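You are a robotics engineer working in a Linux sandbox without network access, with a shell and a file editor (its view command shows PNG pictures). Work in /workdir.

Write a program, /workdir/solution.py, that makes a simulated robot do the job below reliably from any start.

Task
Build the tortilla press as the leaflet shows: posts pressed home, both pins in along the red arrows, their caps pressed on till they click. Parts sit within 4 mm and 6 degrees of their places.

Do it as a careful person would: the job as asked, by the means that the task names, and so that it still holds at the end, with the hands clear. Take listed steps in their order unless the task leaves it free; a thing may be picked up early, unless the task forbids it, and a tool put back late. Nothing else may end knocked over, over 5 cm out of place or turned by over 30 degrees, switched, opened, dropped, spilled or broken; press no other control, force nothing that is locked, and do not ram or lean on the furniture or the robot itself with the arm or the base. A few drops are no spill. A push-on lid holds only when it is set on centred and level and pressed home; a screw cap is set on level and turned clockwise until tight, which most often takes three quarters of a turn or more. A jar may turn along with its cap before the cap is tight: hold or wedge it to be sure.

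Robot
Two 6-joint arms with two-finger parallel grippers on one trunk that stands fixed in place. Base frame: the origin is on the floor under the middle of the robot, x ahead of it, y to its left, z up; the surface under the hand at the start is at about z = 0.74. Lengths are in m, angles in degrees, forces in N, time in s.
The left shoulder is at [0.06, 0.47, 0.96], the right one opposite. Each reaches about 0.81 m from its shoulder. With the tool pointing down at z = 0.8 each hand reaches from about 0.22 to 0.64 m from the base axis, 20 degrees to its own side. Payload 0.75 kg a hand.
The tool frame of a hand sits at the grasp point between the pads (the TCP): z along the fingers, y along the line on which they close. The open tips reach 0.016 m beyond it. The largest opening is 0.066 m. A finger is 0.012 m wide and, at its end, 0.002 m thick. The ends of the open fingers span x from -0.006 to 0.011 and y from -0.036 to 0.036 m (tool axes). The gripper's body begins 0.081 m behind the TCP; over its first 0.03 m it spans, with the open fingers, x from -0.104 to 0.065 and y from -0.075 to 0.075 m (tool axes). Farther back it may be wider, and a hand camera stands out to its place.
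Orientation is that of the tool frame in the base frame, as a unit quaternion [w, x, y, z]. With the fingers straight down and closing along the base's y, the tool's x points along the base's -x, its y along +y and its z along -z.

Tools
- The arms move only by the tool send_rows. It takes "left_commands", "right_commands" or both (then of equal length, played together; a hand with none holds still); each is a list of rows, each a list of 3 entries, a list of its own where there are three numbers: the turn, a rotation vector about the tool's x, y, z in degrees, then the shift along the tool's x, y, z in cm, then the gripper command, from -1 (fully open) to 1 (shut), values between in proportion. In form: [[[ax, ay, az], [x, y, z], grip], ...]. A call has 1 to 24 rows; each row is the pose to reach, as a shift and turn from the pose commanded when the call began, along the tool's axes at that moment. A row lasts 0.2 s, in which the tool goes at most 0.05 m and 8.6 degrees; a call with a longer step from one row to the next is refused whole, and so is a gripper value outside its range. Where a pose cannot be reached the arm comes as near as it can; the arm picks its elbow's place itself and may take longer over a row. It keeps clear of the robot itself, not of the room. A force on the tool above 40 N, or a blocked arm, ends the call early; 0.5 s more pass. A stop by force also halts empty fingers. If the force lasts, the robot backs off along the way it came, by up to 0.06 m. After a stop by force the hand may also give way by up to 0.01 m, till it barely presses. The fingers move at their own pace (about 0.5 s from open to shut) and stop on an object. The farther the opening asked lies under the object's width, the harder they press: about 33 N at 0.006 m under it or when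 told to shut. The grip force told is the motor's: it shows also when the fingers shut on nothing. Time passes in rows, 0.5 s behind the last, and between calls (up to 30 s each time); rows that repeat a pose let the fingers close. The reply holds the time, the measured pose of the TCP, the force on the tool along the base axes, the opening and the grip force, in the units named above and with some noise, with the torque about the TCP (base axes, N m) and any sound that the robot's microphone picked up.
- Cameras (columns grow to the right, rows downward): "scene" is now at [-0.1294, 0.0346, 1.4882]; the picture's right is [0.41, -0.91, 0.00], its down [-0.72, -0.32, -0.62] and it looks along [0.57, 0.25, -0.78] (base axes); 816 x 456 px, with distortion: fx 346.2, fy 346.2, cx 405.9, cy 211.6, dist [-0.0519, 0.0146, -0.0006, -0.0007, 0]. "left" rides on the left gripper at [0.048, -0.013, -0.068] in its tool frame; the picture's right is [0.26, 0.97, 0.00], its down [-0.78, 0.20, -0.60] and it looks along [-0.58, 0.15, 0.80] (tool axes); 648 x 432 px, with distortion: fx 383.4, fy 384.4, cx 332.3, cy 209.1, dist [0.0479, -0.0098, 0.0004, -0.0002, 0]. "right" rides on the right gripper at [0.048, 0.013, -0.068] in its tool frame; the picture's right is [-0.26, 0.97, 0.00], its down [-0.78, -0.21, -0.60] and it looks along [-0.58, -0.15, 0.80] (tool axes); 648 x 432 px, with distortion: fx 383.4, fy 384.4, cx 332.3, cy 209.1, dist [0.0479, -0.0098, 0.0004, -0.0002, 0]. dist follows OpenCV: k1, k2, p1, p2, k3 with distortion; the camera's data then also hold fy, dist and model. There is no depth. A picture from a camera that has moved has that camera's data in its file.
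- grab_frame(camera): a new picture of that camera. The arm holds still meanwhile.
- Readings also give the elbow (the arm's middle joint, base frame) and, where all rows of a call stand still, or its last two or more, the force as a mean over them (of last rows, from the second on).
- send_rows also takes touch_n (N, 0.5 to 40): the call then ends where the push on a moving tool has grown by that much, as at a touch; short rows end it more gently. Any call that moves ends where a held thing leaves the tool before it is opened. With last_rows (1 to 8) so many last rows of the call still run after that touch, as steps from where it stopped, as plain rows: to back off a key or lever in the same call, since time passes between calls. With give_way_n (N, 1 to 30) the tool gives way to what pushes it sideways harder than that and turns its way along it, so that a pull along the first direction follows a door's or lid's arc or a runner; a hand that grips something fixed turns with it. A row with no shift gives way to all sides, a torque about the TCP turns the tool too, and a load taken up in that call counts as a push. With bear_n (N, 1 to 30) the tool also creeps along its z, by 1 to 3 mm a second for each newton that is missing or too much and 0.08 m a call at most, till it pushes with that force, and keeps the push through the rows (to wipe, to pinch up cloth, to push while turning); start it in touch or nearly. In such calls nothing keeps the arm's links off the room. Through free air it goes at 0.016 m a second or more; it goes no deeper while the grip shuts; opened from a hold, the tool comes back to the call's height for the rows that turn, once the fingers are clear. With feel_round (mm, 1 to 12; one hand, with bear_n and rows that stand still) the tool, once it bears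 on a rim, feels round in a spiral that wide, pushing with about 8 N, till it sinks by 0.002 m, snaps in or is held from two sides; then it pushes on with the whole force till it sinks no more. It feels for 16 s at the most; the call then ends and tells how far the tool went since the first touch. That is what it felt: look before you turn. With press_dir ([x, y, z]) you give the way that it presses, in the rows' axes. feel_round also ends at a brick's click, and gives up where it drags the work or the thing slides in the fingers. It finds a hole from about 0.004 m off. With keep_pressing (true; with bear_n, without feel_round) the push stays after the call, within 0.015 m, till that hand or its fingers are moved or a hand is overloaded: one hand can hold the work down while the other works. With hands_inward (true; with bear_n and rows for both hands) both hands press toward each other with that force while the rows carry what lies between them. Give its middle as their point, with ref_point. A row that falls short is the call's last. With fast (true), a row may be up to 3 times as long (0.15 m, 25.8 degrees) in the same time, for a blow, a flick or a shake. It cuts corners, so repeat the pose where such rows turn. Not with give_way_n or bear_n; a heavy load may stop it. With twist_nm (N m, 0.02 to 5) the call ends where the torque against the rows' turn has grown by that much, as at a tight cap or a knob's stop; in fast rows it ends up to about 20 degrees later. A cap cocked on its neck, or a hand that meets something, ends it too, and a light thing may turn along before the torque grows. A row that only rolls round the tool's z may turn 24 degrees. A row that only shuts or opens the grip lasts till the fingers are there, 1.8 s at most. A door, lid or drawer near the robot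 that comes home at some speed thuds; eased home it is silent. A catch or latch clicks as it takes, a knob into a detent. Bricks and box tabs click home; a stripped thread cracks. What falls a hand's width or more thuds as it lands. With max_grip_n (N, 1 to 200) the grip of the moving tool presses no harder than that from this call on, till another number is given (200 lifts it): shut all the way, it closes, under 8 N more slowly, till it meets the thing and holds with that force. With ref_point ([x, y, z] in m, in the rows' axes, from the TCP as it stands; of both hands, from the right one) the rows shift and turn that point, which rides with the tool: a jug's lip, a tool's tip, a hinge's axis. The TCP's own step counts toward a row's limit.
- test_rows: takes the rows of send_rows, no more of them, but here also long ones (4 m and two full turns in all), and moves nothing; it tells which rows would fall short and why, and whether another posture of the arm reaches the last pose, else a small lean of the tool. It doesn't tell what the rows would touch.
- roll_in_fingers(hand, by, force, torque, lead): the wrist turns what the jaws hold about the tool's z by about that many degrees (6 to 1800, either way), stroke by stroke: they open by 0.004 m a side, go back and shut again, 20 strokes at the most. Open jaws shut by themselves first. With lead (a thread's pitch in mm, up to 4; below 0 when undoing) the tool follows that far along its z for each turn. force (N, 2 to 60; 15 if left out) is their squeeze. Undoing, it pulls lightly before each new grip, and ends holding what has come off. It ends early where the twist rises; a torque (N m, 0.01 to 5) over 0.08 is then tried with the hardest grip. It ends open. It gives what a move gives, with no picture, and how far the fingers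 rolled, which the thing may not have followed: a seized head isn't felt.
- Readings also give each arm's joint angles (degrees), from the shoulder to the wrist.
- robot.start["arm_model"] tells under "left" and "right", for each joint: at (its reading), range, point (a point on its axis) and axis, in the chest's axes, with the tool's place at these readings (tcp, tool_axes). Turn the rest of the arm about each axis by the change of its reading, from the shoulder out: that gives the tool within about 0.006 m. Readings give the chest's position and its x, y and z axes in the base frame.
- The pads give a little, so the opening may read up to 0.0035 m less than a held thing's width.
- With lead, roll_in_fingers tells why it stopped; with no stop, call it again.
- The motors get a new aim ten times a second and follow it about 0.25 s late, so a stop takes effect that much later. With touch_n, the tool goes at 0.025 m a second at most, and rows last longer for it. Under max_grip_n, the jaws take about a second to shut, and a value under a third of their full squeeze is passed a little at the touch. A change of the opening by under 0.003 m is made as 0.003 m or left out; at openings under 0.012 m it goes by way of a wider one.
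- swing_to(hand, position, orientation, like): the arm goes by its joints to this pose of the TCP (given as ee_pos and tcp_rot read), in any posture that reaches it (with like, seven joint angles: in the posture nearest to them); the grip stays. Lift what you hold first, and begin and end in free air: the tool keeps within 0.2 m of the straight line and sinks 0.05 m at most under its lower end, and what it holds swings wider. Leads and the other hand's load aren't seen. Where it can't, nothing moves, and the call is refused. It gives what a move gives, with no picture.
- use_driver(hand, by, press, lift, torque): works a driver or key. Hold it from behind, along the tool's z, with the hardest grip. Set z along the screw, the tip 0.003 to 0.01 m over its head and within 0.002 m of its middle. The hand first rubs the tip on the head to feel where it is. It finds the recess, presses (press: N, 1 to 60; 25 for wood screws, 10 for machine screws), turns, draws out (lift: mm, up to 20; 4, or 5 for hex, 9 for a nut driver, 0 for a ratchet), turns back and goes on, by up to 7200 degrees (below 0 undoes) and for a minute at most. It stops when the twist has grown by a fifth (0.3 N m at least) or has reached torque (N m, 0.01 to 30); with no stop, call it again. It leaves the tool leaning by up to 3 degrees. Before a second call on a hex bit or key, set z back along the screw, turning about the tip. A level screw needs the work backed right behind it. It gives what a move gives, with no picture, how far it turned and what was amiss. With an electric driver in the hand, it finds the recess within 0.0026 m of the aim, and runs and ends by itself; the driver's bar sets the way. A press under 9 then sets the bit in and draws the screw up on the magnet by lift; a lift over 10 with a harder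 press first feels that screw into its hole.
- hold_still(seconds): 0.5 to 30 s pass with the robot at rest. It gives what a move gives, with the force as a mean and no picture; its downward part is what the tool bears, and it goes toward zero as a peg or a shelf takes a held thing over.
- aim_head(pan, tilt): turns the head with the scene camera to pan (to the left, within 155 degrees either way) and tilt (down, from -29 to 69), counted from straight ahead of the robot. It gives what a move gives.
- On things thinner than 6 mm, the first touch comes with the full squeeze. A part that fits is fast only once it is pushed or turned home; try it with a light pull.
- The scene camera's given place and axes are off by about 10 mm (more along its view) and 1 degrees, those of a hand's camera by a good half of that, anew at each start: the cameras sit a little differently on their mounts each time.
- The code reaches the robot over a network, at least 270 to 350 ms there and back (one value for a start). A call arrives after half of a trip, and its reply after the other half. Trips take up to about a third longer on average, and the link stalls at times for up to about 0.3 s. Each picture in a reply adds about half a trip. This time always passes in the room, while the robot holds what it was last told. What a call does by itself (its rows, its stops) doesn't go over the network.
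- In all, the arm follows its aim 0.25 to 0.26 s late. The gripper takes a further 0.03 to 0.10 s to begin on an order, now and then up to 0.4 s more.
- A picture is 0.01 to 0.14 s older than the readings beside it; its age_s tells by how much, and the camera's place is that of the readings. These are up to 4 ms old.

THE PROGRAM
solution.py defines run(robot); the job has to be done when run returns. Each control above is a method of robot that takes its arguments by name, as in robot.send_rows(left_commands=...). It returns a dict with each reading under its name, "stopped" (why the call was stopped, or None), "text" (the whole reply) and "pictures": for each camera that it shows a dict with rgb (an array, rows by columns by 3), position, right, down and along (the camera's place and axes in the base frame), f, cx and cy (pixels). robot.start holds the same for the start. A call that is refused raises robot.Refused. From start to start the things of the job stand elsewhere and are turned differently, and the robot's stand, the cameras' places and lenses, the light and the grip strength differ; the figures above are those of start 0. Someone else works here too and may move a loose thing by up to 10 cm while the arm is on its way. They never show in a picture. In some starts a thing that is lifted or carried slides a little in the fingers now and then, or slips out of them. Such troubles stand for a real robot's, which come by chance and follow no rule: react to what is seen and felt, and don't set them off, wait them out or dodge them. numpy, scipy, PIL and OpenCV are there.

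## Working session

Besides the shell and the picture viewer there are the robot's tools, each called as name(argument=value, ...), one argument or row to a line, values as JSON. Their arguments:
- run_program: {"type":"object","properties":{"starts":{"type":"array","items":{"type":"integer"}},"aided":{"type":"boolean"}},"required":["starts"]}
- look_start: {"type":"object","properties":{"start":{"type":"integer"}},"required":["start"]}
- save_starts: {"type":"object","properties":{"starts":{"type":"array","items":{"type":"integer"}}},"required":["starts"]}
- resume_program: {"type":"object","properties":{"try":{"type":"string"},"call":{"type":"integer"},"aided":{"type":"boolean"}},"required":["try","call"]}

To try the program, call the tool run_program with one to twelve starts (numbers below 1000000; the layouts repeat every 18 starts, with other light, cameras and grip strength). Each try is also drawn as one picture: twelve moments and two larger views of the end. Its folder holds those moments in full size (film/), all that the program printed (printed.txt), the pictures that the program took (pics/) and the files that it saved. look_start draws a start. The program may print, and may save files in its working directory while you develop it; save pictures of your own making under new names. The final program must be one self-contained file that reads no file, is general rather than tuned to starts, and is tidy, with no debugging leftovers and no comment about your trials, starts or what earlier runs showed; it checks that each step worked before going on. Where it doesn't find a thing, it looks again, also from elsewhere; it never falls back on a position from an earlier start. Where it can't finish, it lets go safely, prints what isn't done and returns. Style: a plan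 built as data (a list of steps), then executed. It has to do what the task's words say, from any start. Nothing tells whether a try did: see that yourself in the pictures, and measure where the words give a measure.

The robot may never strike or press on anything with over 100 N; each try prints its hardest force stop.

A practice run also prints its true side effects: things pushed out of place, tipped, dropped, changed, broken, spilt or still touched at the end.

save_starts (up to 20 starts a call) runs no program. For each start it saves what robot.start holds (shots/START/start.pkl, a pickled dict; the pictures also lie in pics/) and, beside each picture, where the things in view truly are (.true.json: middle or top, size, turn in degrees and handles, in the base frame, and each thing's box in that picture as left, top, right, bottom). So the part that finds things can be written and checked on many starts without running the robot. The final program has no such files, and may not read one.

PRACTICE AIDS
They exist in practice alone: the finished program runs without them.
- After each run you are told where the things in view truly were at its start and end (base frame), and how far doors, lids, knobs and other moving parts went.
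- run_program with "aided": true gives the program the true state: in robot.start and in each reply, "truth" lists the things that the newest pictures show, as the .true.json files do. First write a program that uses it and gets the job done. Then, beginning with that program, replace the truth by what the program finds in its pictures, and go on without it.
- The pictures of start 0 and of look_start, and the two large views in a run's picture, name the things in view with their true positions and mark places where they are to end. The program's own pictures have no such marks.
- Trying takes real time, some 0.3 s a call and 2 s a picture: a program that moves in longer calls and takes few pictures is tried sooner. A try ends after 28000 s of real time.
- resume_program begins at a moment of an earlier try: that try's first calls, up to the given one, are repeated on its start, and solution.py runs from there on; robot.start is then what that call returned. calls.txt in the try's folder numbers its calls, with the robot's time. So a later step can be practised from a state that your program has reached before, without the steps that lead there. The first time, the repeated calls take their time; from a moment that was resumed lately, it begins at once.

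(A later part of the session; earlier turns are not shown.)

```bash
cd /workdir; cat src/k_build.py src/l_job.py
```

```text
from j_handle import *

# ---------------------------------------------------------------- building the press

FORCES = (8, 14, 20, 26, 32, 38, 44)
LAID = ('plate', 'lever')
PIN_STAGES = (0.068, 0.049, 0.031, 0.016, 0.0015)
LIGHT_GRIP, FIRM_GRIP = 8, 16
NUDGES = 0.0015 * np.array([(0, 0), (0, 0), (1, 0), (-1, 0), (0, 1), (0, -1)])


def nudges(place):
    """Small shifts across the way in, to try one after the other."""
    return NUDGES @ np.array([np.cross(place.way, Y), Y]) * (place.kind not in LAID)


class Builder(Handler):
    """Sets the parts in their places and checks each."""

    def __init__(self, robot):
        super().__init__(robot)
        self.at_work, self.entered, self.attempt = None, False, 0

    def standing(self, name, place):
        """How far a part is short of its place along the way in, how far aside, and by how many degrees it is turned."""
        T = self.world.at(name, 'base')
        goal = nearest_goal(place, T)
        miss = move(goal, place.lead) - move(T, place.lead)
        return miss @ place.way, norm(miss - (miss @ place.way) * place.way), gap(T, goal)[1]

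    def started(self, name, place):
        out, aside, degrees = self.standing(name, place)
        return -0.008 < out < place.stroke - 0.003 and aside < (0.005 if 'post' in place.kind else 0.012) and degrees < 10

    def in_line(self, name, place, out, aside=np.zeros(3)):
        """The part's pose on the base, in line with its place and that far short of it."""
        return pose(None, aside - out * place.way) @ nearest_goal(place, self.world.at(name, 'base'))

    def tool_for(self, name, place, out, aside=np.zeros(3)):
        return self.world.at('base') @ self.in_line(name, place, out, aside) @ inv(self.world.local[name])

    def way(self, place):
        return self.world.at('base')[:3, :3] @ place.way

    def posts(self):
        return [name for name in self.fitted.values() if 'post' in name]

    def seat(self, name, place, out, doubt, slack):
        """Notes that a part is led by its hole or socket; the doubt and the slack along it are in mm."""
        world, along = self.world, abs(place.way)
        world.put(name, self.in_line(name, place, out), spread(0.3 + doubt * along, 0.5), 'base', place.kind)
        world.slack[name] = spread(slack * along, 0)

    # -- watching a part go in

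    def neighbours(self, name, place):
        """The base and the parts on it that stand near a place."""
        world, point = self.world, move(place.goal, place.lead)
        return ['base'] + [other for other in world.riders('base') if other != name and
                           outside(move(inv(world.local[other]), point), world.shape(other).solids) < 0.07]

    def inspect(self, cameras, name, place):
        """Looks at a part and at where it belongs."""
        pictures, seen = [self.snap(camera) for camera in cameras], {}
        for other in self.neighbours(name, place) + [name]:
            seen[other] = []
            for picture in pictures:
                seen[other].append(self.spot(picture, other, stays=other == 'base' and True in seen[other]))
        missed = any(there is False and picture.fits['base'].seen > 100 for there, picture in zip(seen['base'], pictures))
        if missed and not any(True in seen[other] for other in seen if other == 'base' or other in self.posts()):
            raise Trouble('the base is not where it was')
        if False in seen[name] and True not in seen[name]:
            self.lose_sight(name)
            raise Trouble(f'the {place.kind} is not where it should be')

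    def jostled(self, name):
        """After a touch, the base may have shifted and the part slid in the fingers."""
        world = self.world
        world.loosen('base', level(world.at('base'), 0.4, 0.2))
        world.loosen(name, in_fingers(world.local[name], 0.6, 1.2))

    def watch(self, side, name, place):
        """Brings the free hand's camera to where it tells most about how the part stands. Gives the cameras to look with."""
        world, other = self.world, OTHER[side]
        if world.held(other):
            return [side]
        home = self.tool_for(name, place, 0)
        stops = np.array([self.tool_for(name, place, place.stroke / 2), home, home @ shift(z=-0.03), shift(z=0.02) @ home @ shift(z=-0.03)])
        keep_off = [body for q in joints_near(side, stops, world.joints(side)) if np.isfinite(q).all() for body in arm_bodies(side, q, 0.05)]
        mouth = move(world.at('base') @ place.goal, place.lead) - 1.15 * place.stroke * self.way(place)
        groups = [[name], [n for n in self.neighbours(name, place) if n == 'base' or n in self.posts()]]
        to_mouth = adjoint(pose(None, -mouth) @ world.at(name))
        known = to_mouth @ world.doubt(name, 'base') @ to_mouth.T + spread(0.2, 0.2)
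        if self.arms[other].opening < WIDEST - 0.003:
            self.set_grip(other, WIDEST)
        return [other, side] if self.take_view(other, mouth, groups, keep_off=keep_off, known=known) else [side]

    def line_up(self, side, name, place, out, cameras, aside=np.zeros(3)):
        world = self.world
        for _ in range(3):
            self.inspect(cameras, name, place)
            T = self.tool_for(name, place, out, aside)
            distance, degrees = gap(world.at(side), T)
            far = distance > 0.004 or degrees > 2
            if far:
                self.line(side, T, 0.04)
            self.settle(side, T, move(world.local[name], place.lead), self.way(place))
            if not far:
                return

    # -- the stages of setting a part in

    def offer(self, names, place, sides):
        """Fetches a part and holds it just short of its place."""
        side, name, posture = self.bring(names, place, sides)
        self.park(OTHER[side])
        self.go(side, posture)
        self.inspect([side], name, place)
        self.at_work, self.entered = (side, name, place), False
        self.line(side, self.tool_for(name, place, place.stroke + 0.008))
        if place.kind in ROUND_PARTS:
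            self.inspect(self.watch(side, name, place)[:1], name, place)
        return side, name, self.watch(side, name, place)

    def take_hold(self, name, sides, grasps, costs=0.0, push=np.zeros(3)):
        """Shuts one of the hands on a part that is on the base, with room to push it that far. Gives hand and grasp."""
        world, T = self.world, self.world.at(name)
        frames = T @ SPINS if KIT[name] in ROUND_PARTS else T[None]
        free = [side for side in SIDES if not world.held(side)]
        choices = {side: self.choose(side, frames, grasps, lambda at: np.concatenate([pick_stops(at)[:3], [pose(None, push) @ at]]),
                                     [OPEN_BY] * 3 + [LET_GO_BY], self.bodies([name, *free]), costs) for side in sides if side in free}
        side = min(choices, key=lambda side: choices[side].costs.min(), default=None)
        if not side or not np.isfinite(choices[side].costs.min()):
            raise NoWay(f'there is no way to take hold of the {KIT[name]} on the base')
        g = choices[side].costs.argmin()
        self.park(OTHER[side])
        world.reframe(name, inv(T) @ frames[choices[side].frames[g]])
        self.close_on(side, name, grasps.only(g), choices[side].postures[g])
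        return side, grasps.only(g)

    def regrip(self, name, place, sides, by_tips=False):
        """Takes hold of a part that is in its opening or, lest the fingers slide, sets their shut tips on its end."""
        grasps, push = (PRODS if by_tips else GRASPS)[place.kind], max(self.standing(name, place)[0] - 0.002, 0) * self.way(place)
        costs = slant(grasps, place) + pressing(place, pose(None, push) @ self.world.at(name) @ grasps.poses)
        side, grasp = self.take_hold(name, sides, grasps, costs + 0.4 * self.rng.random(len(grasps.costs)), push)
        self.hold(side, name, grasp)
        return side

    def begin(self, place, sides=tuple(SIDES)):
        """Gets a part into a hand at its place, newly offered or taken hold of again. Gives hand, part and cameras."""
        world = self.world
        names = [name for name, kind in KIT.items() if kind == place.kind and name not in self.fitted.values()]
        self.take_stock()
        self.find_missing()
        for name in names:
            if world.parent[name] not in SIDES and self.started(name, place):
                nearly_home = place.kind not in ('pin', *LAID) and self.standing(name, place)[0] < 0.004
                side = self.regrip(name, place, sides, nearly_home and self.attempt % 2)
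                self.at_work, self.entered = (side, name, place), True
                return side, name, self.watch(side, name, place)
        self.centre_base(2.5 if self.attempt else 9)
        return self.offer(names, place, sides)

    def advance(self, side, name, place, out, force=1.0, aside=np.zeros(3), sway=0.0):
        """Moves a part along the way in, swaying from side to side if it has to find a slot. Gives the force it meets."""
        depths = np.linspace(self.standing(name, place)[0], out, 7)[1:-1] if sway else ()
        via = [self.tool_for(name, place, depth, (-1) ** i * sway * X) for i, depth in enumerate(depths)]
        self.line(side, self.tool_for(name, place, out, aside), 0.01 if sway else 0.025, via, free=False, force=-force * self.way(place))
        self.jostled(name)
        return -self.arms[side].force @ self.way(place) * (self.standing(name, place)[0] > out + 0.0005)

    def enter(self, side, name, place, cameras):
        """Gets the leading end of the part into its opening. Gives the cameras that now watch it."""
        for attempt, aside in enumerate(nudges(place)):
            if self.entered:
                break
            if attempt % 2:
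                cameras = self.watch(side, name, place) if not self.world.held(OTHER[side]) else cameras
            self.line_up(side, name, place, place.stroke + 0.0035, cameras, aside)
            if place.kind != 'pin' or self.advance(side, name, place, place.stroke - 0.004, 0.5, aside) < 6:
                sway = min(0.001 * (attempt + 1), 0.0025) * (place.kind in LAID)
                self.advance(side, name, place, place.stroke - 0.009, 0.5, aside, sway)
            self.inspect(cameras, name, place)
            self.entered = self.standing(name, place)[0] < place.stroke - 0.0045
            if not self.entered:
                self.line(side, pose(None, -0.006 * self.way(place)) @ self.world.at(side), free=False)
                self.jostled(name)
        if not self.entered:
            raise Trouble(f'the {place.kind} does not go in')
        return cameras

    def press(self, *work):
        """Presses parts toward their places, harder each time, till something snaps home. Gives whether it did."""
        for force in FORCES:
            if 'snap' in self.heard:
                break
            self.push({side: (self.tool_for(name, place, self.standing(name, place)[0]), -force * self.way(place))
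                       for side, name, place in work})
        self.relax(*[side for side, _, _ in work])
        return 'snap' in self.heard

    def leave(self, side, name, place):
        """Lets go of a part that is in its opening."""
        out = self.standing(name, place)[0]
        self.let_go(side, 'base')
        if place.kind not in LAID:
            self.seat(name, place, out, 2, 12 if place.kind == 'pin' else 4)

    def finish(self, label, cameras, short):
        """Lets go and checks that the part sits in its place."""
        (side, name, place), self.at_work = self.at_work, None
        self.leave(side, name, place)
        self.inspect(cameras, name, place)
        out, aside, degrees = self.standing(name, place)
        if out > short or aside > 0.0022 or degrees > 4:
            raise Trouble(f'the {place.kind} is {1000 * out:.1f} mm short of its place and {1000 * aside:.1f} mm aside')
        self.fitted[label] = name

    # -- the steps of the leaflet

    def fit_post(self, label, places):
        """Presses a post into whichever of two sockets is empty and harder to get at."""
        world = self.world
        empty = [place for place in places if not any(self.started(name, place) for name in self.posts())]
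        loose = [world.at(name)[:3, 3] for name in world.kind if KIT[name] == places[0].kind and world.parent[name] is None]
        begun = [place for place in empty for name in world.kind if KIT[name] == place.kind and self.started(name, place)]
        source = shoulder(nearer_side(np.mean(loose or [-Y], 0)))
        place = max(begun or empty, key=lambda place: abs((world.at('base') @ place.goal)[1, 3] - source[1]))
        self.heard *= bool(begun)
        side, name, cameras = self.begin(place)
        cameras = self.enter(side, name, place, cameras)
        self.advance(side, name, place, 0)
        snapped = self.press((side, name, place))
        self.finish(label, cameras, 0.003 if snapped else 0.0005)
        self.seat(name, place, 0, 0, 0)

    def lay(self, label, place):
        """Lays the plate or the lever down with its end between two posts."""
        side, name, cameras = self.begin(place)
        cameras = self.enter(side, name, place, cameras)
        self.advance(side, name, place, 0.004, 0)
        self.inspect(cameras, name, place)
        self.settle(side, self.tool_for(name, place, 0.004), move(self.world.local[name], place.lead), Z, tries=3, free=False)
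        self.advance(side, name, place, -0.001, self.arms[side].weight + 1.5)
        self.finish(label, cameras, 0.002)
        self.world.slack[name] = spread(np.array([0.5, 1.5, 0.3]), np.array([0.3, 0.3, 0.7]))

    def steady(self, side, place):
        """Holds the post at the far end of a pin's way, so that the base stays put. Gives whether it can."""
        far_end = move(place.goal, place.lead)
        post = min(self.posts(), key=lambda name: norm(self.world.local[name][:3, 3] - far_end))
        try:
            self.take_hold(post, [side], GRASPS[KIT[post]])
        except NoWay:
            return False
        return True

    def fit_pin(self, label, place):
        """Slides a pin through in a light grip, so that it lines itself up. If it sticks, the other hand holds the press."""
        side, name, cameras = self.begin(place)
        stuck, steadied = 2 * self.entered, False
        cameras = self.enter(side, name, place, cameras)
        for attempt, aside in enumerate(nudges(place)):
            if stuck + attempt >= 2 and not steadied:
                steadied = self.steady(OTHER[side], place)
            self.set_grip(side, 0, FIRM_GRIP if steadied else LIGHT_GRIP)
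            stages = [out for out in PIN_STAGES if out < self.standing(name, place)[0] - 0.003]
            if all(self.advance(side, name, place, out, 1.5, aside) < (14 if steadied else 7) for out in stages):
                break
            self.advance(side, name, place, self.standing(name, place)[0] + 0.004, 0)
            self.inspect(cameras, name, place)
        if steadied:
            self.back_off(OTHER[side], self.arms[OTHER[side]].opening + LET_GO_BY)
        self.finish(label, cameras, 0.009)

    def fit_cap(self, label, place, pin_label, pin_place):
        """Presses a cap on with one hand while the other backs the pin's head."""
        world, pin = self.world, self.fitted[pin_label]
        side, name, cameras = self.begin(place, [nearer_side(move(world.at('base'), X))])
        if not self.entered:
            self.heard = ''
            self.line_up(side, name, place, place.stroke + 0.005, cameras)
        backer = self.regrip(pin, pin_place, [OTHER[side]], self.arms[side].width < KNOB)
        self.arms[backer].weight = 0.0
        self.advance(backer, pin, pin_place, 0, 2)
        self.enter(side, name, place, [side, backer])
        self.advance(side, name, place, 0.002)
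        if not self.press((side, name, place), (backer, pin, pin_place)):
            raise Trouble('the cap did not click')
        world.loosen('base', level(world.at('base'), 2, 1))
        self.fitted[label], self.at_work = name, None
        self.leave(side, name, place)
        self.leave(backer, pin, pin_place)

    def check_press(self, places):
        """Looks the finished press over, from as many sides as it takes to see every part."""
        world, unseen = self.world, list(self.fitted.values())[::-1]
        self.take_stock()
        for side in 4 * list(SIDES):
            self.set_grip(side, WIDEST)
            name = min(unseen[:3], key=lambda name: norm(world.at(name)[:3, 3] - shoulder(side)))
            if self.take_view(side, move(world.at(name), world.shape(name).middle), [[name], unseen], (0.24, 0.3)):
                seen = self.look(side, 'base', *self.fitted.values())
                unseen = [name for name in unseen if not seen[name]]
            self.park(side)
            if not unseen:
                break
        for label, name in self.fitted.items():
            place = min((place for place in places if place.kind == KIT[name]), key=lambda place: self.standing(name, place)[1])
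            out, aside, degrees = self.standing(name, place)
            if name in unseen or np.hypot(out, aside) > 0.004 or degrees > 6:
                raise Trouble(f'the {label} is not seen in its place')

    # -- mishaps

    def recover(self):
        """After a mishap: what is in its opening is let go there, what isn't is drawn back, and so are empty hands."""
        world = self.world
        for side in SIDES:
            name = world.held(side)
            if name in self.fitted.values():
                self.let_go(side, 'base')
            elif not name and clearance(self.moving(side, world.joints(side)[None]), self.bodies([side]))[0] < 0.012:
                self.back_off(side, min(self.arms[side].opening + LET_GO_BY, WIDEST))
        if self.at_work:
            (side, name, place), self.at_work = self.at_work, None
            if world.held(side) != name:
                self.back_off(side, 0.03)
            elif self.entered and place.kind not in LAID:
                self.leave(side, name, place)
            else:
                back = max(place.stroke + 0.012 - self.standing(name, place)[0], 0.012)
                self.line(side, pose(None, -back * self.way(place)) @ world.at(side), free=False)

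    def empty_hand(self, side):
        """Sets down what a hand still holds, and takes the hand out of the way."""
        if self.world.held(side):
            self.set_aside(self.world.held(side), ())
        self.park(side)
from k_build import *

# ---------------------------------------------------------------- the job


def sockets(kind, y):
    return [Place(kind, shift(x, y, DECK), -Z, TENON, (0, 0, -TENON)) for x in (-SOCKET_X, SOCKET_X)]


def hinge(kind, y):
    """The places of the pin and of its cap at a pair of posts."""
    head = shift(-SOCKET_X - 0.01, y, DECK + POST_HOLE[kind])
    return Place('pin', head, X, SHAFT, (SHAFT, 0, 0)), Place('cap', head @ shift(SHAFT - 0.014), -X, 0.014, (0, 0, 0))


SHORT_SOCKETS, TALL_SOCKETS = sockets('short post', SOCKET_Y), sockets('tall post', -SOCKET_Y)
PLATE = Place('plate', shift(z=DECK), -Z, 0.028, (0, SOCKET_Y, 0.02))
LEVER = Place('lever', shift(0, -SOCKET_Y, DECK + RIB_TOP), -Z, 0.028, (0, 0, 0.011))
PLATE_PIN, PLATE_CAP = hinge('short post', SOCKET_Y)
LEVER_PIN, LEVER_CAP = hinge('tall post', -SOCKET_Y)
PLACES = [*SHORT_SOCKETS, *TALL_SOCKETS, PLATE, LEVER, PLATE_PIN, PLATE_CAP, LEVER_PIN, LEVER_CAP]

PLAN = [
    ('find the kit', lambda builder, _: builder.survey()),
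    ('bring the base within reach', lambda builder, _: builder.centre_base()),
    ('first short post', Builder.fit_post, SHORT_SOCKETS),
    ('second short post', Builder.fit_post, SHORT_SOCKETS),
    ('first tall post', Builder.fit_post, TALL_SOCKETS),
    ('second tall post', Builder.fit_post, TALL_SOCKETS),
    ('plate', Builder.lay, PLATE),
    ('plate pin', Builder.fit_pin, PLATE_PIN),
    ('plate cap', Builder.fit_cap, PLATE_CAP, 'plate pin', PLATE_PIN),
    ('lever', Builder.lay, LEVER),
    ('lever pin', Builder.fit_pin, LEVER_PIN),
    ('lever cap', Builder.fit_cap, LEVER_CAP, 'lever pin', LEVER_PIN),
    ('look the press over', lambda builder, _: builder.check_press(PLACES)),
]
TRIES = 7


def carry_out(builder, label, action, *arguments):
    """Tries a step until it has worked, or too often."""
    for builder.attempt in range(TRIES):
        try:
            if builder.attempt:
                builder.recover()
            action(builder, label, *arguments)
            return True
        except Exception as trouble:
            print(f'{label}: {trouble}')
    return False


def build(builder, steps):
    for done, step in enumerate(steps):
        if not carry_out(builder, *step):
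            carry_out(builder, 'let go', lambda builder, _: builder.recover())
            for side in SIDES:
                carry_out(builder, 'clear the hands', lambda builder, _: builder.empty_hand(side))
            print('Not done:', ', '.join(label for label, *_ in steps[done:]))
            return
    print('The press is built.')


def run(robot):
    build(Builder(robot), PLAN)
```

```bash
cd /workdir; cat dev/dry.py; cat dev/devrt.py; (time timeout 570 python3 dev/dry.py all) > /tmp/dry_all.txt 2>&1; tail -60 /tmp/dry_all.txt
```

```text
# dry run: ideal arms, ideal sight; tests the planning on the layouts
import pickle,json,numpy as np,sys,os,glob,types,subprocess,cv2
def load(tag):
    os.makedirs(f'/tmp/dry/{tag}',exist_ok=True);os.chdir(f'/tmp/dry/{tag}')
    src=''.join(l for f in sorted(glob.glob('/workdir/src/[a-z]_*.py')) for l in open(f) if not (l.startswith('from ') and l.rstrip().endswith('import *')))
    src+='\n'+open('/workdir/dev/devrt.py').read();open('sol.py','w').write(src)
    sys.path.insert(0,os.getcwd());import sol;return sol
class Refused(Exception): pass
def tpose(S,x):
    n=x['name'];c=np.array(x['centre']);y=x['yaw'];pose,Rz,Ry,shift=S.pose,S.Rz,S.Ry,S.shift
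    if 'base' in n or 'rest' in n: return pose(None,[c[0],c[1],.74])@Rz(y)
    if 'plate' in n: return pose(None,[c[0],c[1],.74])@Rz(y)@shift(y=-.021)
    if 'lever' in n: return pose(None,[c[0],c[1],.74])@Rz(y)@shift(y=-.1275)
    if 'post' in n: return pose(None,[c[0],c[1],.75])@Rz(y)@Ry(-90)@shift(z=-(x['size'][2]/2-.02))
class Fake:
    Refused=Refused
    def __init__(s,S,n):
        s.S=S;s.start=pickle.load(open(f'/workdir/shots/{n}/start.pkl','rb'))
        s.q={h:np.delete(s.start[h+'_joint angles'],2) for h in S.SIDES};s.op={h:.066 for h in S.SIDES};s.t=0;s.block={h:0 for h in S.SIDES}
    def reply(s):
        S=s.S;r=dict(stopped=None,text='',time=round(s.t,1),pictures={})
        for h in S.SIDES:
            T=S.tool_at(h,s.q[h]);r.update({h+'_ee_pos':T[:3,3],h+'_tcp_rot':np.roll(S.Rotation.from_matrix(T[:3,:3]).as_quat(),1),h+'_joint angles':np.insert(s.q[h],2,0),h+'_opening':round(s.op[h],4),h+'_finger_force':0,h+'_ft_force':[0,0,0],h+'_ft_torque':[0,0,0]})
        return r
    def send_rows(s,**k):
        S=s.S
        for h in S.SIDES:
            T=S.tool_at(h,s.q[h]);rows=k.get(h+'_commands',[]);assert len(rows)<=24;L=T
            for a,p,g in rows:
                P=T@S.twist(np.r_[np.array(p)/100,np.radians(a)]);d,e=S.gap(L,P);L=P;assert d<=.05 and e<=8.6,(d,e)
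                c=S.joints_near(h,P,s.q[h]);assert np.isfinite(c).all()
                if ((c<S.LOWEST-1)|(c>S.HIGHEST+1)).any(): S.say('LIMIT',h,c.round())
                s.q[h]=c;o=(1-g)/2*.066
                if o>s.block[h]+.002: s.block[h]=0
                s.op[h]=max(o,s.block[h]);s.t+=.2
        s.t+=.85;return s.reply()
    def swing_to(s,hand,position,orientation,like): s.q[hand]=np.delete(like,2);s.t+=2.5;return s.reply()
    def hold_still(s,seconds): s.t+=seconds;return s.reply()
    def aim_head(s,pan,tilt): s.t+=1;return s.reply()
    def grab_frame(s,camera): s.t+=.6;s.pics+=1;return dict(pictures={},text='')
    pics=0
def setup(S,n):
    fake=Fake(S,n%18);B=S.Builder;S.lag=lambda *a,**k:np.zeros(6)
    d=glob.glob(f'/workdir/runs/00[78]_start{n%18+18}')[0]
    def snap(self,camera):
        self.call('grab_frame',camera=camera);return types.SimpleNamespace(camera=camera+' camera',fits={})
    def spot(self,p,name,stays=False): p.fits[name]=types.SimpleNamespace(share=1,seen=100);return True
    def survey(self):
        self.park();w=self.world
        dd=json.load(open(d+'/pics/005_scene.json'));dd['rgb']=cv2.imread(d+'/pics/005_scene.png')[:,:,::-1].copy();p=S.Picture(dd);w.head=p.told;self.map_room(p)
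        things={(x['name'],tuple(x['centre'])):x for x in pickle.load(open(d+'/truth.pkl','rb'))}
        for c in ('scene','left','right'):
            for x in json.load(open(f'/workdir/shots/{n%18}/pics/000_{c}.true.json'))['things']:
                same=[y for y in things.values() if y['name']==x['name']]
                if len(same)<1+('post' in x['name']) and all(np.linalg.norm(np.subtract(y['centre'],x['centre']))>.01 for y in same): things[(x['name'],tuple(x['centre']))]=x
        count={}
        for x in things.values():
            k=S.kind_of(x['name'])
            if k and k not in('pin','cap'):
                count[k]=count.get(k,0)+1;T=tpose(S,x);w.put(k+(f' {count[k]}' if 'post' in k else ''),T,S.level(T,1,1),None,k)
        for name,(k,T) in S.ON_REST.items(): w.put(name,T,S.spread(1,1),'rest',k)
        miss=[k for k in S.KIT if k not in w.kind]
        if miss: S.print('missing',miss)
    close=B.close_on
    def close_on(self,side,name,grasp,*a,**k):
        grip=self.set_grip
        def g(sd,o,**k):
            if o==0: fake.block[sd]=grasp.widths[0]-.001
            return grip(sd,o,**k)
        self.set_grip=g
        try: return close(self,side,name,grasp,*a,**k)
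        finally: del self.set_grip
    push=B.push
    def push_(self,loads): self.heard+='snap';return push(self,loads)
    B.snap,B.spot,B.survey,B.close_on,B.push=snap,spot,survey,close_on,push_
    S.keep=lambda b,i:pickle.dump((i,0,{k:v for k,v in b.__dict__.items() if k!='robot'}),open(f'dry{i:02d}.pkl','wb'))
    return fake
def reload(n,i):
    S=load(f'{n}x');fake=setup(S,n);_,_,d=pickle.load(open(f'/tmp/dry/{n}/dry{i:02d}.pkl','rb'))
    b=S.Builder.__new__(S.Builder);b.__dict__.update(d);b.robot=S.Rec(fake);fake.q=dict(b.world.q);return S,b
if __name__=='__main__':
    if len(sys.argv)>2 or sys.argv[1]=='all':
        from concurrent.futures import ThreadPoolExecutor
        def job(n): print(subprocess.run([sys.executable,__file__,str(n)],capture_output=True,text=True,env=dict(os.environ,OMP_NUM_THREADS='1',OPENBLAS_NUM_THREADS='1')).stdout.strip(),flush=True)
        list(ThreadPoolExecutor(2).map(job,range(18) if sys.argv[1]=='all' else sys.argv[1:]))
    else:
        n=int(sys.argv[1]);S=load(n);fake=setup(S,n);S.TRIES=2;out=[];S._print=lambda *a,**k:print(*a,**k) if k else out.append(' '.join(map(str,a)))
        S.run(fake);t=open('log.txt').read();b=S.REC[0].b
        print(n,f't={fake.t:.0f} calls={S.REC[0].n} pics={fake.pics}',t.split()[-1],'base',S.mm(b.world.at('base'))[[0,1,5]].round(),*[f'{k}={t.count(v)}' for k,v in dict(slide='close_on left base',slide_r='close_on right base',down='> set_down',air='> pass_over',drag='> draw_in',blind='take_view False',limit='LIMIT').items() if t.count(v)],'|',' | '.join(o[:110] if not 'Traceback' in o and 'File' not in o else o for o in out))
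def real(run,i):
    f=glob.glob(f'/workdir/runs/{run}/state{i:02d}_*.pkl')[0];n=int(run.split('start')[1])
    S=load(f'{n}r');fake=setup(S,n)
    b,_=S.restore(S.Rec(fake),dict(state=pickle.load(open(f,'rb')),start=fake.start));fake.q=dict(b.world.q)
    for s,a in b.arms.items(): a.aim=b.world.q[s].copy();a.drift*=0;fake.op[s]=a.opening
    return S,b
# development runtime: logging, overlays, truth
import pickle, sys, traceback, os, functools, time as _time
np.set_printoptions(suppress=True, linewidth=200, precision=4)
LOG = open('log.txt', 'w'); DEPTH = [0]; REC = [None]; T0 = _time.process_time()
def say(*a):
    r = REC[0]
    _print(f'#{r.n if r else 0:<4}' + ' ' * DEPTH[0], *a, file=LOG); LOG.flush()
_print = print
def print(*a):
    _print(f'#{REC[0].n}', *a); say('PRINT', *a); e = sys.exc_info()[1]
    if e is not None and not isinstance(e, Trouble): say(traceback.format_exc()); _print('BUG', traceback.format_exc()[-400:])
class Rec:
    def __init__(s, robot):
        s.r = robot; s.log = []; s.start = robot.start; s.Refused = robot.Refused; s.last = robot.start; s.n = 0; s.truth = robot.start.get('truth'); s.b = None
        s.log.append(('start', {}, s.strip(robot.start))); REC[0] = s
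    def strip(s, r):
        d = {k: v for k, v in r.items() if k != 'pictures'}
        d['pictures'] = {c: {k: v for k, v in p.items() if k != 'rgb'} for c, p in r.get('pictures', {}).items()}
        return d
    def __getattr__(s, n):
        def f(**k):
            s.n += 1
            try: r = getattr(s.r, n)(**k)
            except s.Refused as e:
                s.log.append((n, k, str(e))); say('REFUSED', n, e); raise
            s.log.append((n, k, s.strip(r)))
            if 'left_ee_pos' in r: s.last = r
            if n == 'grab_frame': s.truth = r.get('truth')
            if r.get('stopped'): say('STOPPED', r['stopped'])
            for l in r.get('text', '').split('\n'):
                if l and not l.startswith(('time', 'left_', 'right_', 'chest', 'head pan', 'left joints', 'right joints', 'stopped', 'stops so far')) and n != 'grab_frame': say('TEXT', l[:200])
            return r
        return f
    def save(s): pickle.dump(s.log, open('log.pkl', 'wb'))
def overlay(p, n):
    im = cv2.convertScaleAbs(p.rgb[:, :, ::-1], alpha=1.3)
    for f in p.fits.values():
        if not hasattr(f, 'edges'): continue
        for uv, g in zip(f.edges.uv, f.good):
            x, y = np.rint(uv).astype(int)
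            if 0 <= x < im.shape[1] and 0 <= y < im.shape[0]: im[y:y + 2, x:x + 2] = (0, 255, 0) if g > .4 else (255, 0, 255)
    if p.size[0] < 700: im = cv2.rotate(im, cv2.ROTATE_180)
    cv2.putText(im, f'{n} {p.camera[:5]}', (3, 14), 0, .5, (0, 255, 255), 1)
    cv2.imwrite(f'v{n:04d}.jpg', im, [cv2.IMWRITE_JPEG_QUALITY, 85])
def mm(T): return (twist_of(T) * [1e3, 1e3, 1e3, 57.3, 57.3, 57.3]).round(1)
def kind_of(n):
    return next((k for k in ('base', 'plate', 'lever', 'rest', 'short post', 'tall post', 'pin', 'cap') if k in n), None)
MID = {'base': (0, 0, .017), 'plate': (0, .021, .021), 'lever': (0, .1275, .011), 'short post': (0, 0, .014), 'tall post': (0, 0, .025), 'pin': (.040, 0, 0), 'cap': (.01, 0, 0), 'rest': (0, 0, .008)}
def truth_err(b, name):
    t = b.robot.truth; w = b.world
    if not t or name not in w.kind: return ''
    c = move(w.at(name), MID[KIT[name]]); cs = [np.array(x['centre']) for x in t if kind_of(x['name']) == KIT[name]]
    if not cs: return ''
    return 'err ' + str(((c - min(cs, key=lambda x: norm(x - c))) * 1e3).round(1))
_spot = Looker.spot
def spot(self, picture, name, stays=False):
    before = self.world.at(name, picture.camera)
    r = _spot(self, picture, name, stays); f = picture.fits[name]
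    if r is not None:
        say(f'{picture.camera[:5]} {name}: {r} seen {f.seen:.0f} sh {f.share:.2f} su {getattr(f, "surprise", 0):.0f}', mm(inv(before) @ f.T), truth_err(self, name))
        overlay(picture, self.robot.n)
    else: say(f'{picture.camera[:5]} {name}: unseen')
    return r
Looker.spot = spot
_find = Looker.find
def find(self, picture, name, thorough=False):
    r = _find(self, picture, name, thorough)
    say('find', picture.camera[:5], name, thorough, r, *((f'sh {picture.fits[name].share:.2f}', mm(self.world.at(name)), truth_err(self, name)) if r else ())); overlay(picture, self.robot.n); return r
Looker.find = find
def brief(x):
    if isinstance(x, Place): return x.kind + str((x.goal[:3, 3] * 1e3).round())
    if isinstance(x, Grasps): return 'G' + str(mm(x.poses[0]).round()) if len(x.poses) == 1 else 'G*'
    if isinstance(x, np.ndarray): return str(mm(x).round()) if x.shape == (4, 4) else str(x.round(3 if abs(x).max(initial=0) < 3 else 0)) if x.size < 8 else '[..]'
    if isinstance(x, (float, np.floating)): return f'{x:.4g}'
    if isinstance(x, (list, tuple)): return '(' + ' '.join(map(brief, x)) + ')'
    if isinstance(x, dict): return '{' + ' '.join(map(str, x)) + '}'
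    if callable(x) or isinstance(x, Shape): return '.'
    return str(x)
def trace(cls, name, after=None, before=True):
    if not hasattr(cls, name): return
    f = getattr(cls, name)
    @functools.wraps(f)
    def g(self, *a, **k):
        if before: say('>', name, *[brief(x)[:90] for x in a], *[f'{n}={brief(v)[:40]}' for n, v in k.items()])
        DEPTH[0] += before; t = _time.process_time()
        try: r = f(self, *a, **k)
        finally: DEPTH[0] -= before
        if after: say('<', name, after(self, r, *a), f'cpu {_time.process_time() - t:.1f}' if _time.process_time() - t > 1 else '')
        return r
    setattr(cls, name, g)
def feel(b, side):
    r = b.robot.last
    return f"{side} p {(b.world.at(side)[:3, 3] * 1e3).round(1)} F {r.get(side + '_ft_force')} op {b.arms[side].opening}"
def stand(b, name, place):
    o, a, d = b.standing(name, place); T = b.world.at(name, 'base')
    return f'out {o * 1e3:.1f} aside {a * 1e3:.1f} deg {d:.1f} {mm(inv(nearest_goal(place, T)) @ T)}'
for n in 'survey take_stock seek confirm close_on back_off let_go pick set_down pass_over pick_for bring draw_in set_aside centre_base slide_base make_room push_home line_up offer enter regrip begin finish recover steady check_press empty_hand'.split(): trace(Builder, n)
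for n in 'transfers by_table by_air best_slide'.split(): trace(Builder, n, lambda s, r, *a: brief(r[0]), False)
trace(Builder, 'take_view', lambda s, r, *a: r, False)
trace(Builder, 'route', lambda s, r, *a: f'{a[0]} {len(r)} {r[-1].round()}', False)
trace(Builder, 'settle', lambda s, r, *a: f'{r * 1e3:.2f}', False)
trace(Builder, 'hold', lambda s, r, side, name, g: f'{feel(s, side)} off {mm(s.world.local[name] @ g.poses[0])}', False)
trace(Builder, 'inspect', lambda s, r, c, name, place: stand(s, name, place), False)
trace(Builder, 'advance', lambda s, r, side, name, place, *a: f'{brief(a[:2])} met {r:.1f} {stand(s, name, place)} {feel(s, side)}', False)
trace(Builder, 'push', lambda s, r, loads: ' | '.join(f'{brief(l[1])} {feel(s, side)}' for side, l in loads.items()), False)
trace(Builder, 'picks', lambda s, r, side, name, *a: f'{side} {name} {r.costs.min():.1f} n {np.isfinite(r.costs).sum()}', False)
trace(Builder, 'placings', lambda s, r, side, name, *a: f'{side} {name} {r.costs.min():.1f} n {np.isfinite(r.costs).sum()}', False)
def keep(b, index):
    d = dict(b.__dict__); d.pop('robot')
    d['fixtures'] = [(T, s.__dict__) for T, s in d['fixtures']]; d['world'] = d['world'].__dict__; d['arms'] = {s: a.__dict__ for s, a in d['arms'].items()}
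    pickle.dump((index, b.robot.n, d), open(f'state{index:02d}_{b.robot.n}.pkl', 'wb'))
def restore(robot, blob):
    index, robot.n, d = blob['state']; robot.start = blob['start']; b = Builder.__new__(Builder)
    def make(cls, dd): o = cls(); o.__dict__.update(dd); return o
    d['fixtures'] = [(T, make(Shape, s)) for T, s in d['fixtures']]; d['world'] = make(World, d['world']); d['arms'] = {s: make(Arm, a) for s, a in d['arms'].items()}
    b.__dict__.update(d); b.robot = robot
    return b, index
_carry = carry_out
def carry_out(builder, label, *a):
    if label not in [s[0] for s in PLAN]: return _carry(builder, label, *a)
    index = [s[0] for s in PLAN].index(label); keep(builder, index); REC[0].b = builder
    say(f'======== {index} {label}  t={builder.robot.last.get("time")} cpu={_time.process_time() - T0:.0f}')
    if index >= STOP_AT: raise SystemExit
    return _carry(builder, label, *a)
STOP_AT = 99; RESUME = None
_run = run
def run(robot):
    robot = Rec(robot)
    try:
        if RESUME:
            import base64, zlib
            b, index = restore(robot, pickle.loads(zlib.decompress(base64.b64decode(RESUME))))
            pickle.dump(dict(robot.start), open('start.pkl', 'wb'))
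            build(b, PLAN[index:])
        else:
            pickle.dump(dict(robot.start), open('start.pkl', 'wb')); _run(robot)
    except SystemExit: pass
    except Exception: say(traceback.format_exc()); _print(traceback.format_exc()[-500:])
    finally: robot.save(); say('END', robot.last.get('time'), f'cpu={_time.process_time() - T0:.0f}')
1 t=702 calls=432 pics=148 cpu=36 base [380. -44. -81.] slide_r=1 air=1 | #432 The press is built.
0 t=857 calls=514 pics=163 cpu=54 base [387.  23.  92.] slide=1 down=1 air=3 drag=3 blind=1 | #514 The press is built.
2 t=805 calls=488 pics=161 cpu=51 base [358.  42. -91.] down=1 air=4 | #488 The press is built.
3 t=923 calls=545 pics=173 cpu=75 base [388.   6.  81.] slide_r=1 down=3 air=3 drag=1 | #545 The press is built.
4 t=840 calls=503 pics=162 cpu=55 base [375. -62. -93.] slide_r=1 down=2 air=2 | #503 The press is built.
5 t=819 calls=493 pics=161 cpu=52 base [390.  40. -96.] slide=2 down=1 air=2 | #493 The press is built.
6 t=857 calls=522 pics=170 cpu=71 base [380.  41. -95.] slide=1 down=2 air=4 | #522 The press is built.
8 t=346 calls=208 pics=70 cpu=26 base [408. -58. -96.] slide_r=1 down=1 drag=2 | #207 plate: there is no way to get a good hold of the plate | #208 plate: there is no way to get a good hold of the plate | #208 clear the hands: there is no room to set the plate aside | #208 clear the hands: there is no room to set the plate aside | #208 Not done: plate, plate pin, plate cap, lever, lever pin, lever cap, look the press over
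7 t=833 calls=512 pics=170 cpu=81 base [383. -28. -98.] slide_r=1 down=2 air=4 | #512 The press is built.
9 t=802 calls=482 pics=156 cpu=69 base [374. -19.  80.] slide_r=1 air=4 blind=1 | #482 The press is built.
10 t=881 calls=537 pics=177 cpu=55 base [437. -37. -99.] slide_r=1 down=5 air=2 | #537 The press is built.
11 t=764 calls=464 pics=156 cpu=45 base [436.  39. -96.] slide=1 air=3 | #464 The press is built.
12 t=772 calls=472 pics=157 cpu=48 base [411.  21. -91.] down=1 air=3 | #472 The press is built.
13 t=782 calls=474 pics=157 cpu=46 base [387. -24. -88.] slide_r=1 down=1 air=2 | #474 The press is built.
14 t=838 calls=512 pics=168 cpu=42 base [380.  57. -84.] slide=2 down=2 air=2 drag=1 | #512 The press is built.
15 t=862 calls=521 pics=170 cpu=55 base [387.  48.  98.] slide=1 down=2 air=4 | #521 The press is built.
16 t=939 calls=565 pics=181 cpu=58 base [378.  92.  94.] slide=2 down=3 air=4 drag=1 | #565 The press is built.
17 t=898 calls=536 pics=170 cpu=63 base [391. -50. -97.] slide_r=2 down=2 air=3 | #536 The press is built.

real	9m5.107s
user	16m22.596s
sys	0m10.700s
```

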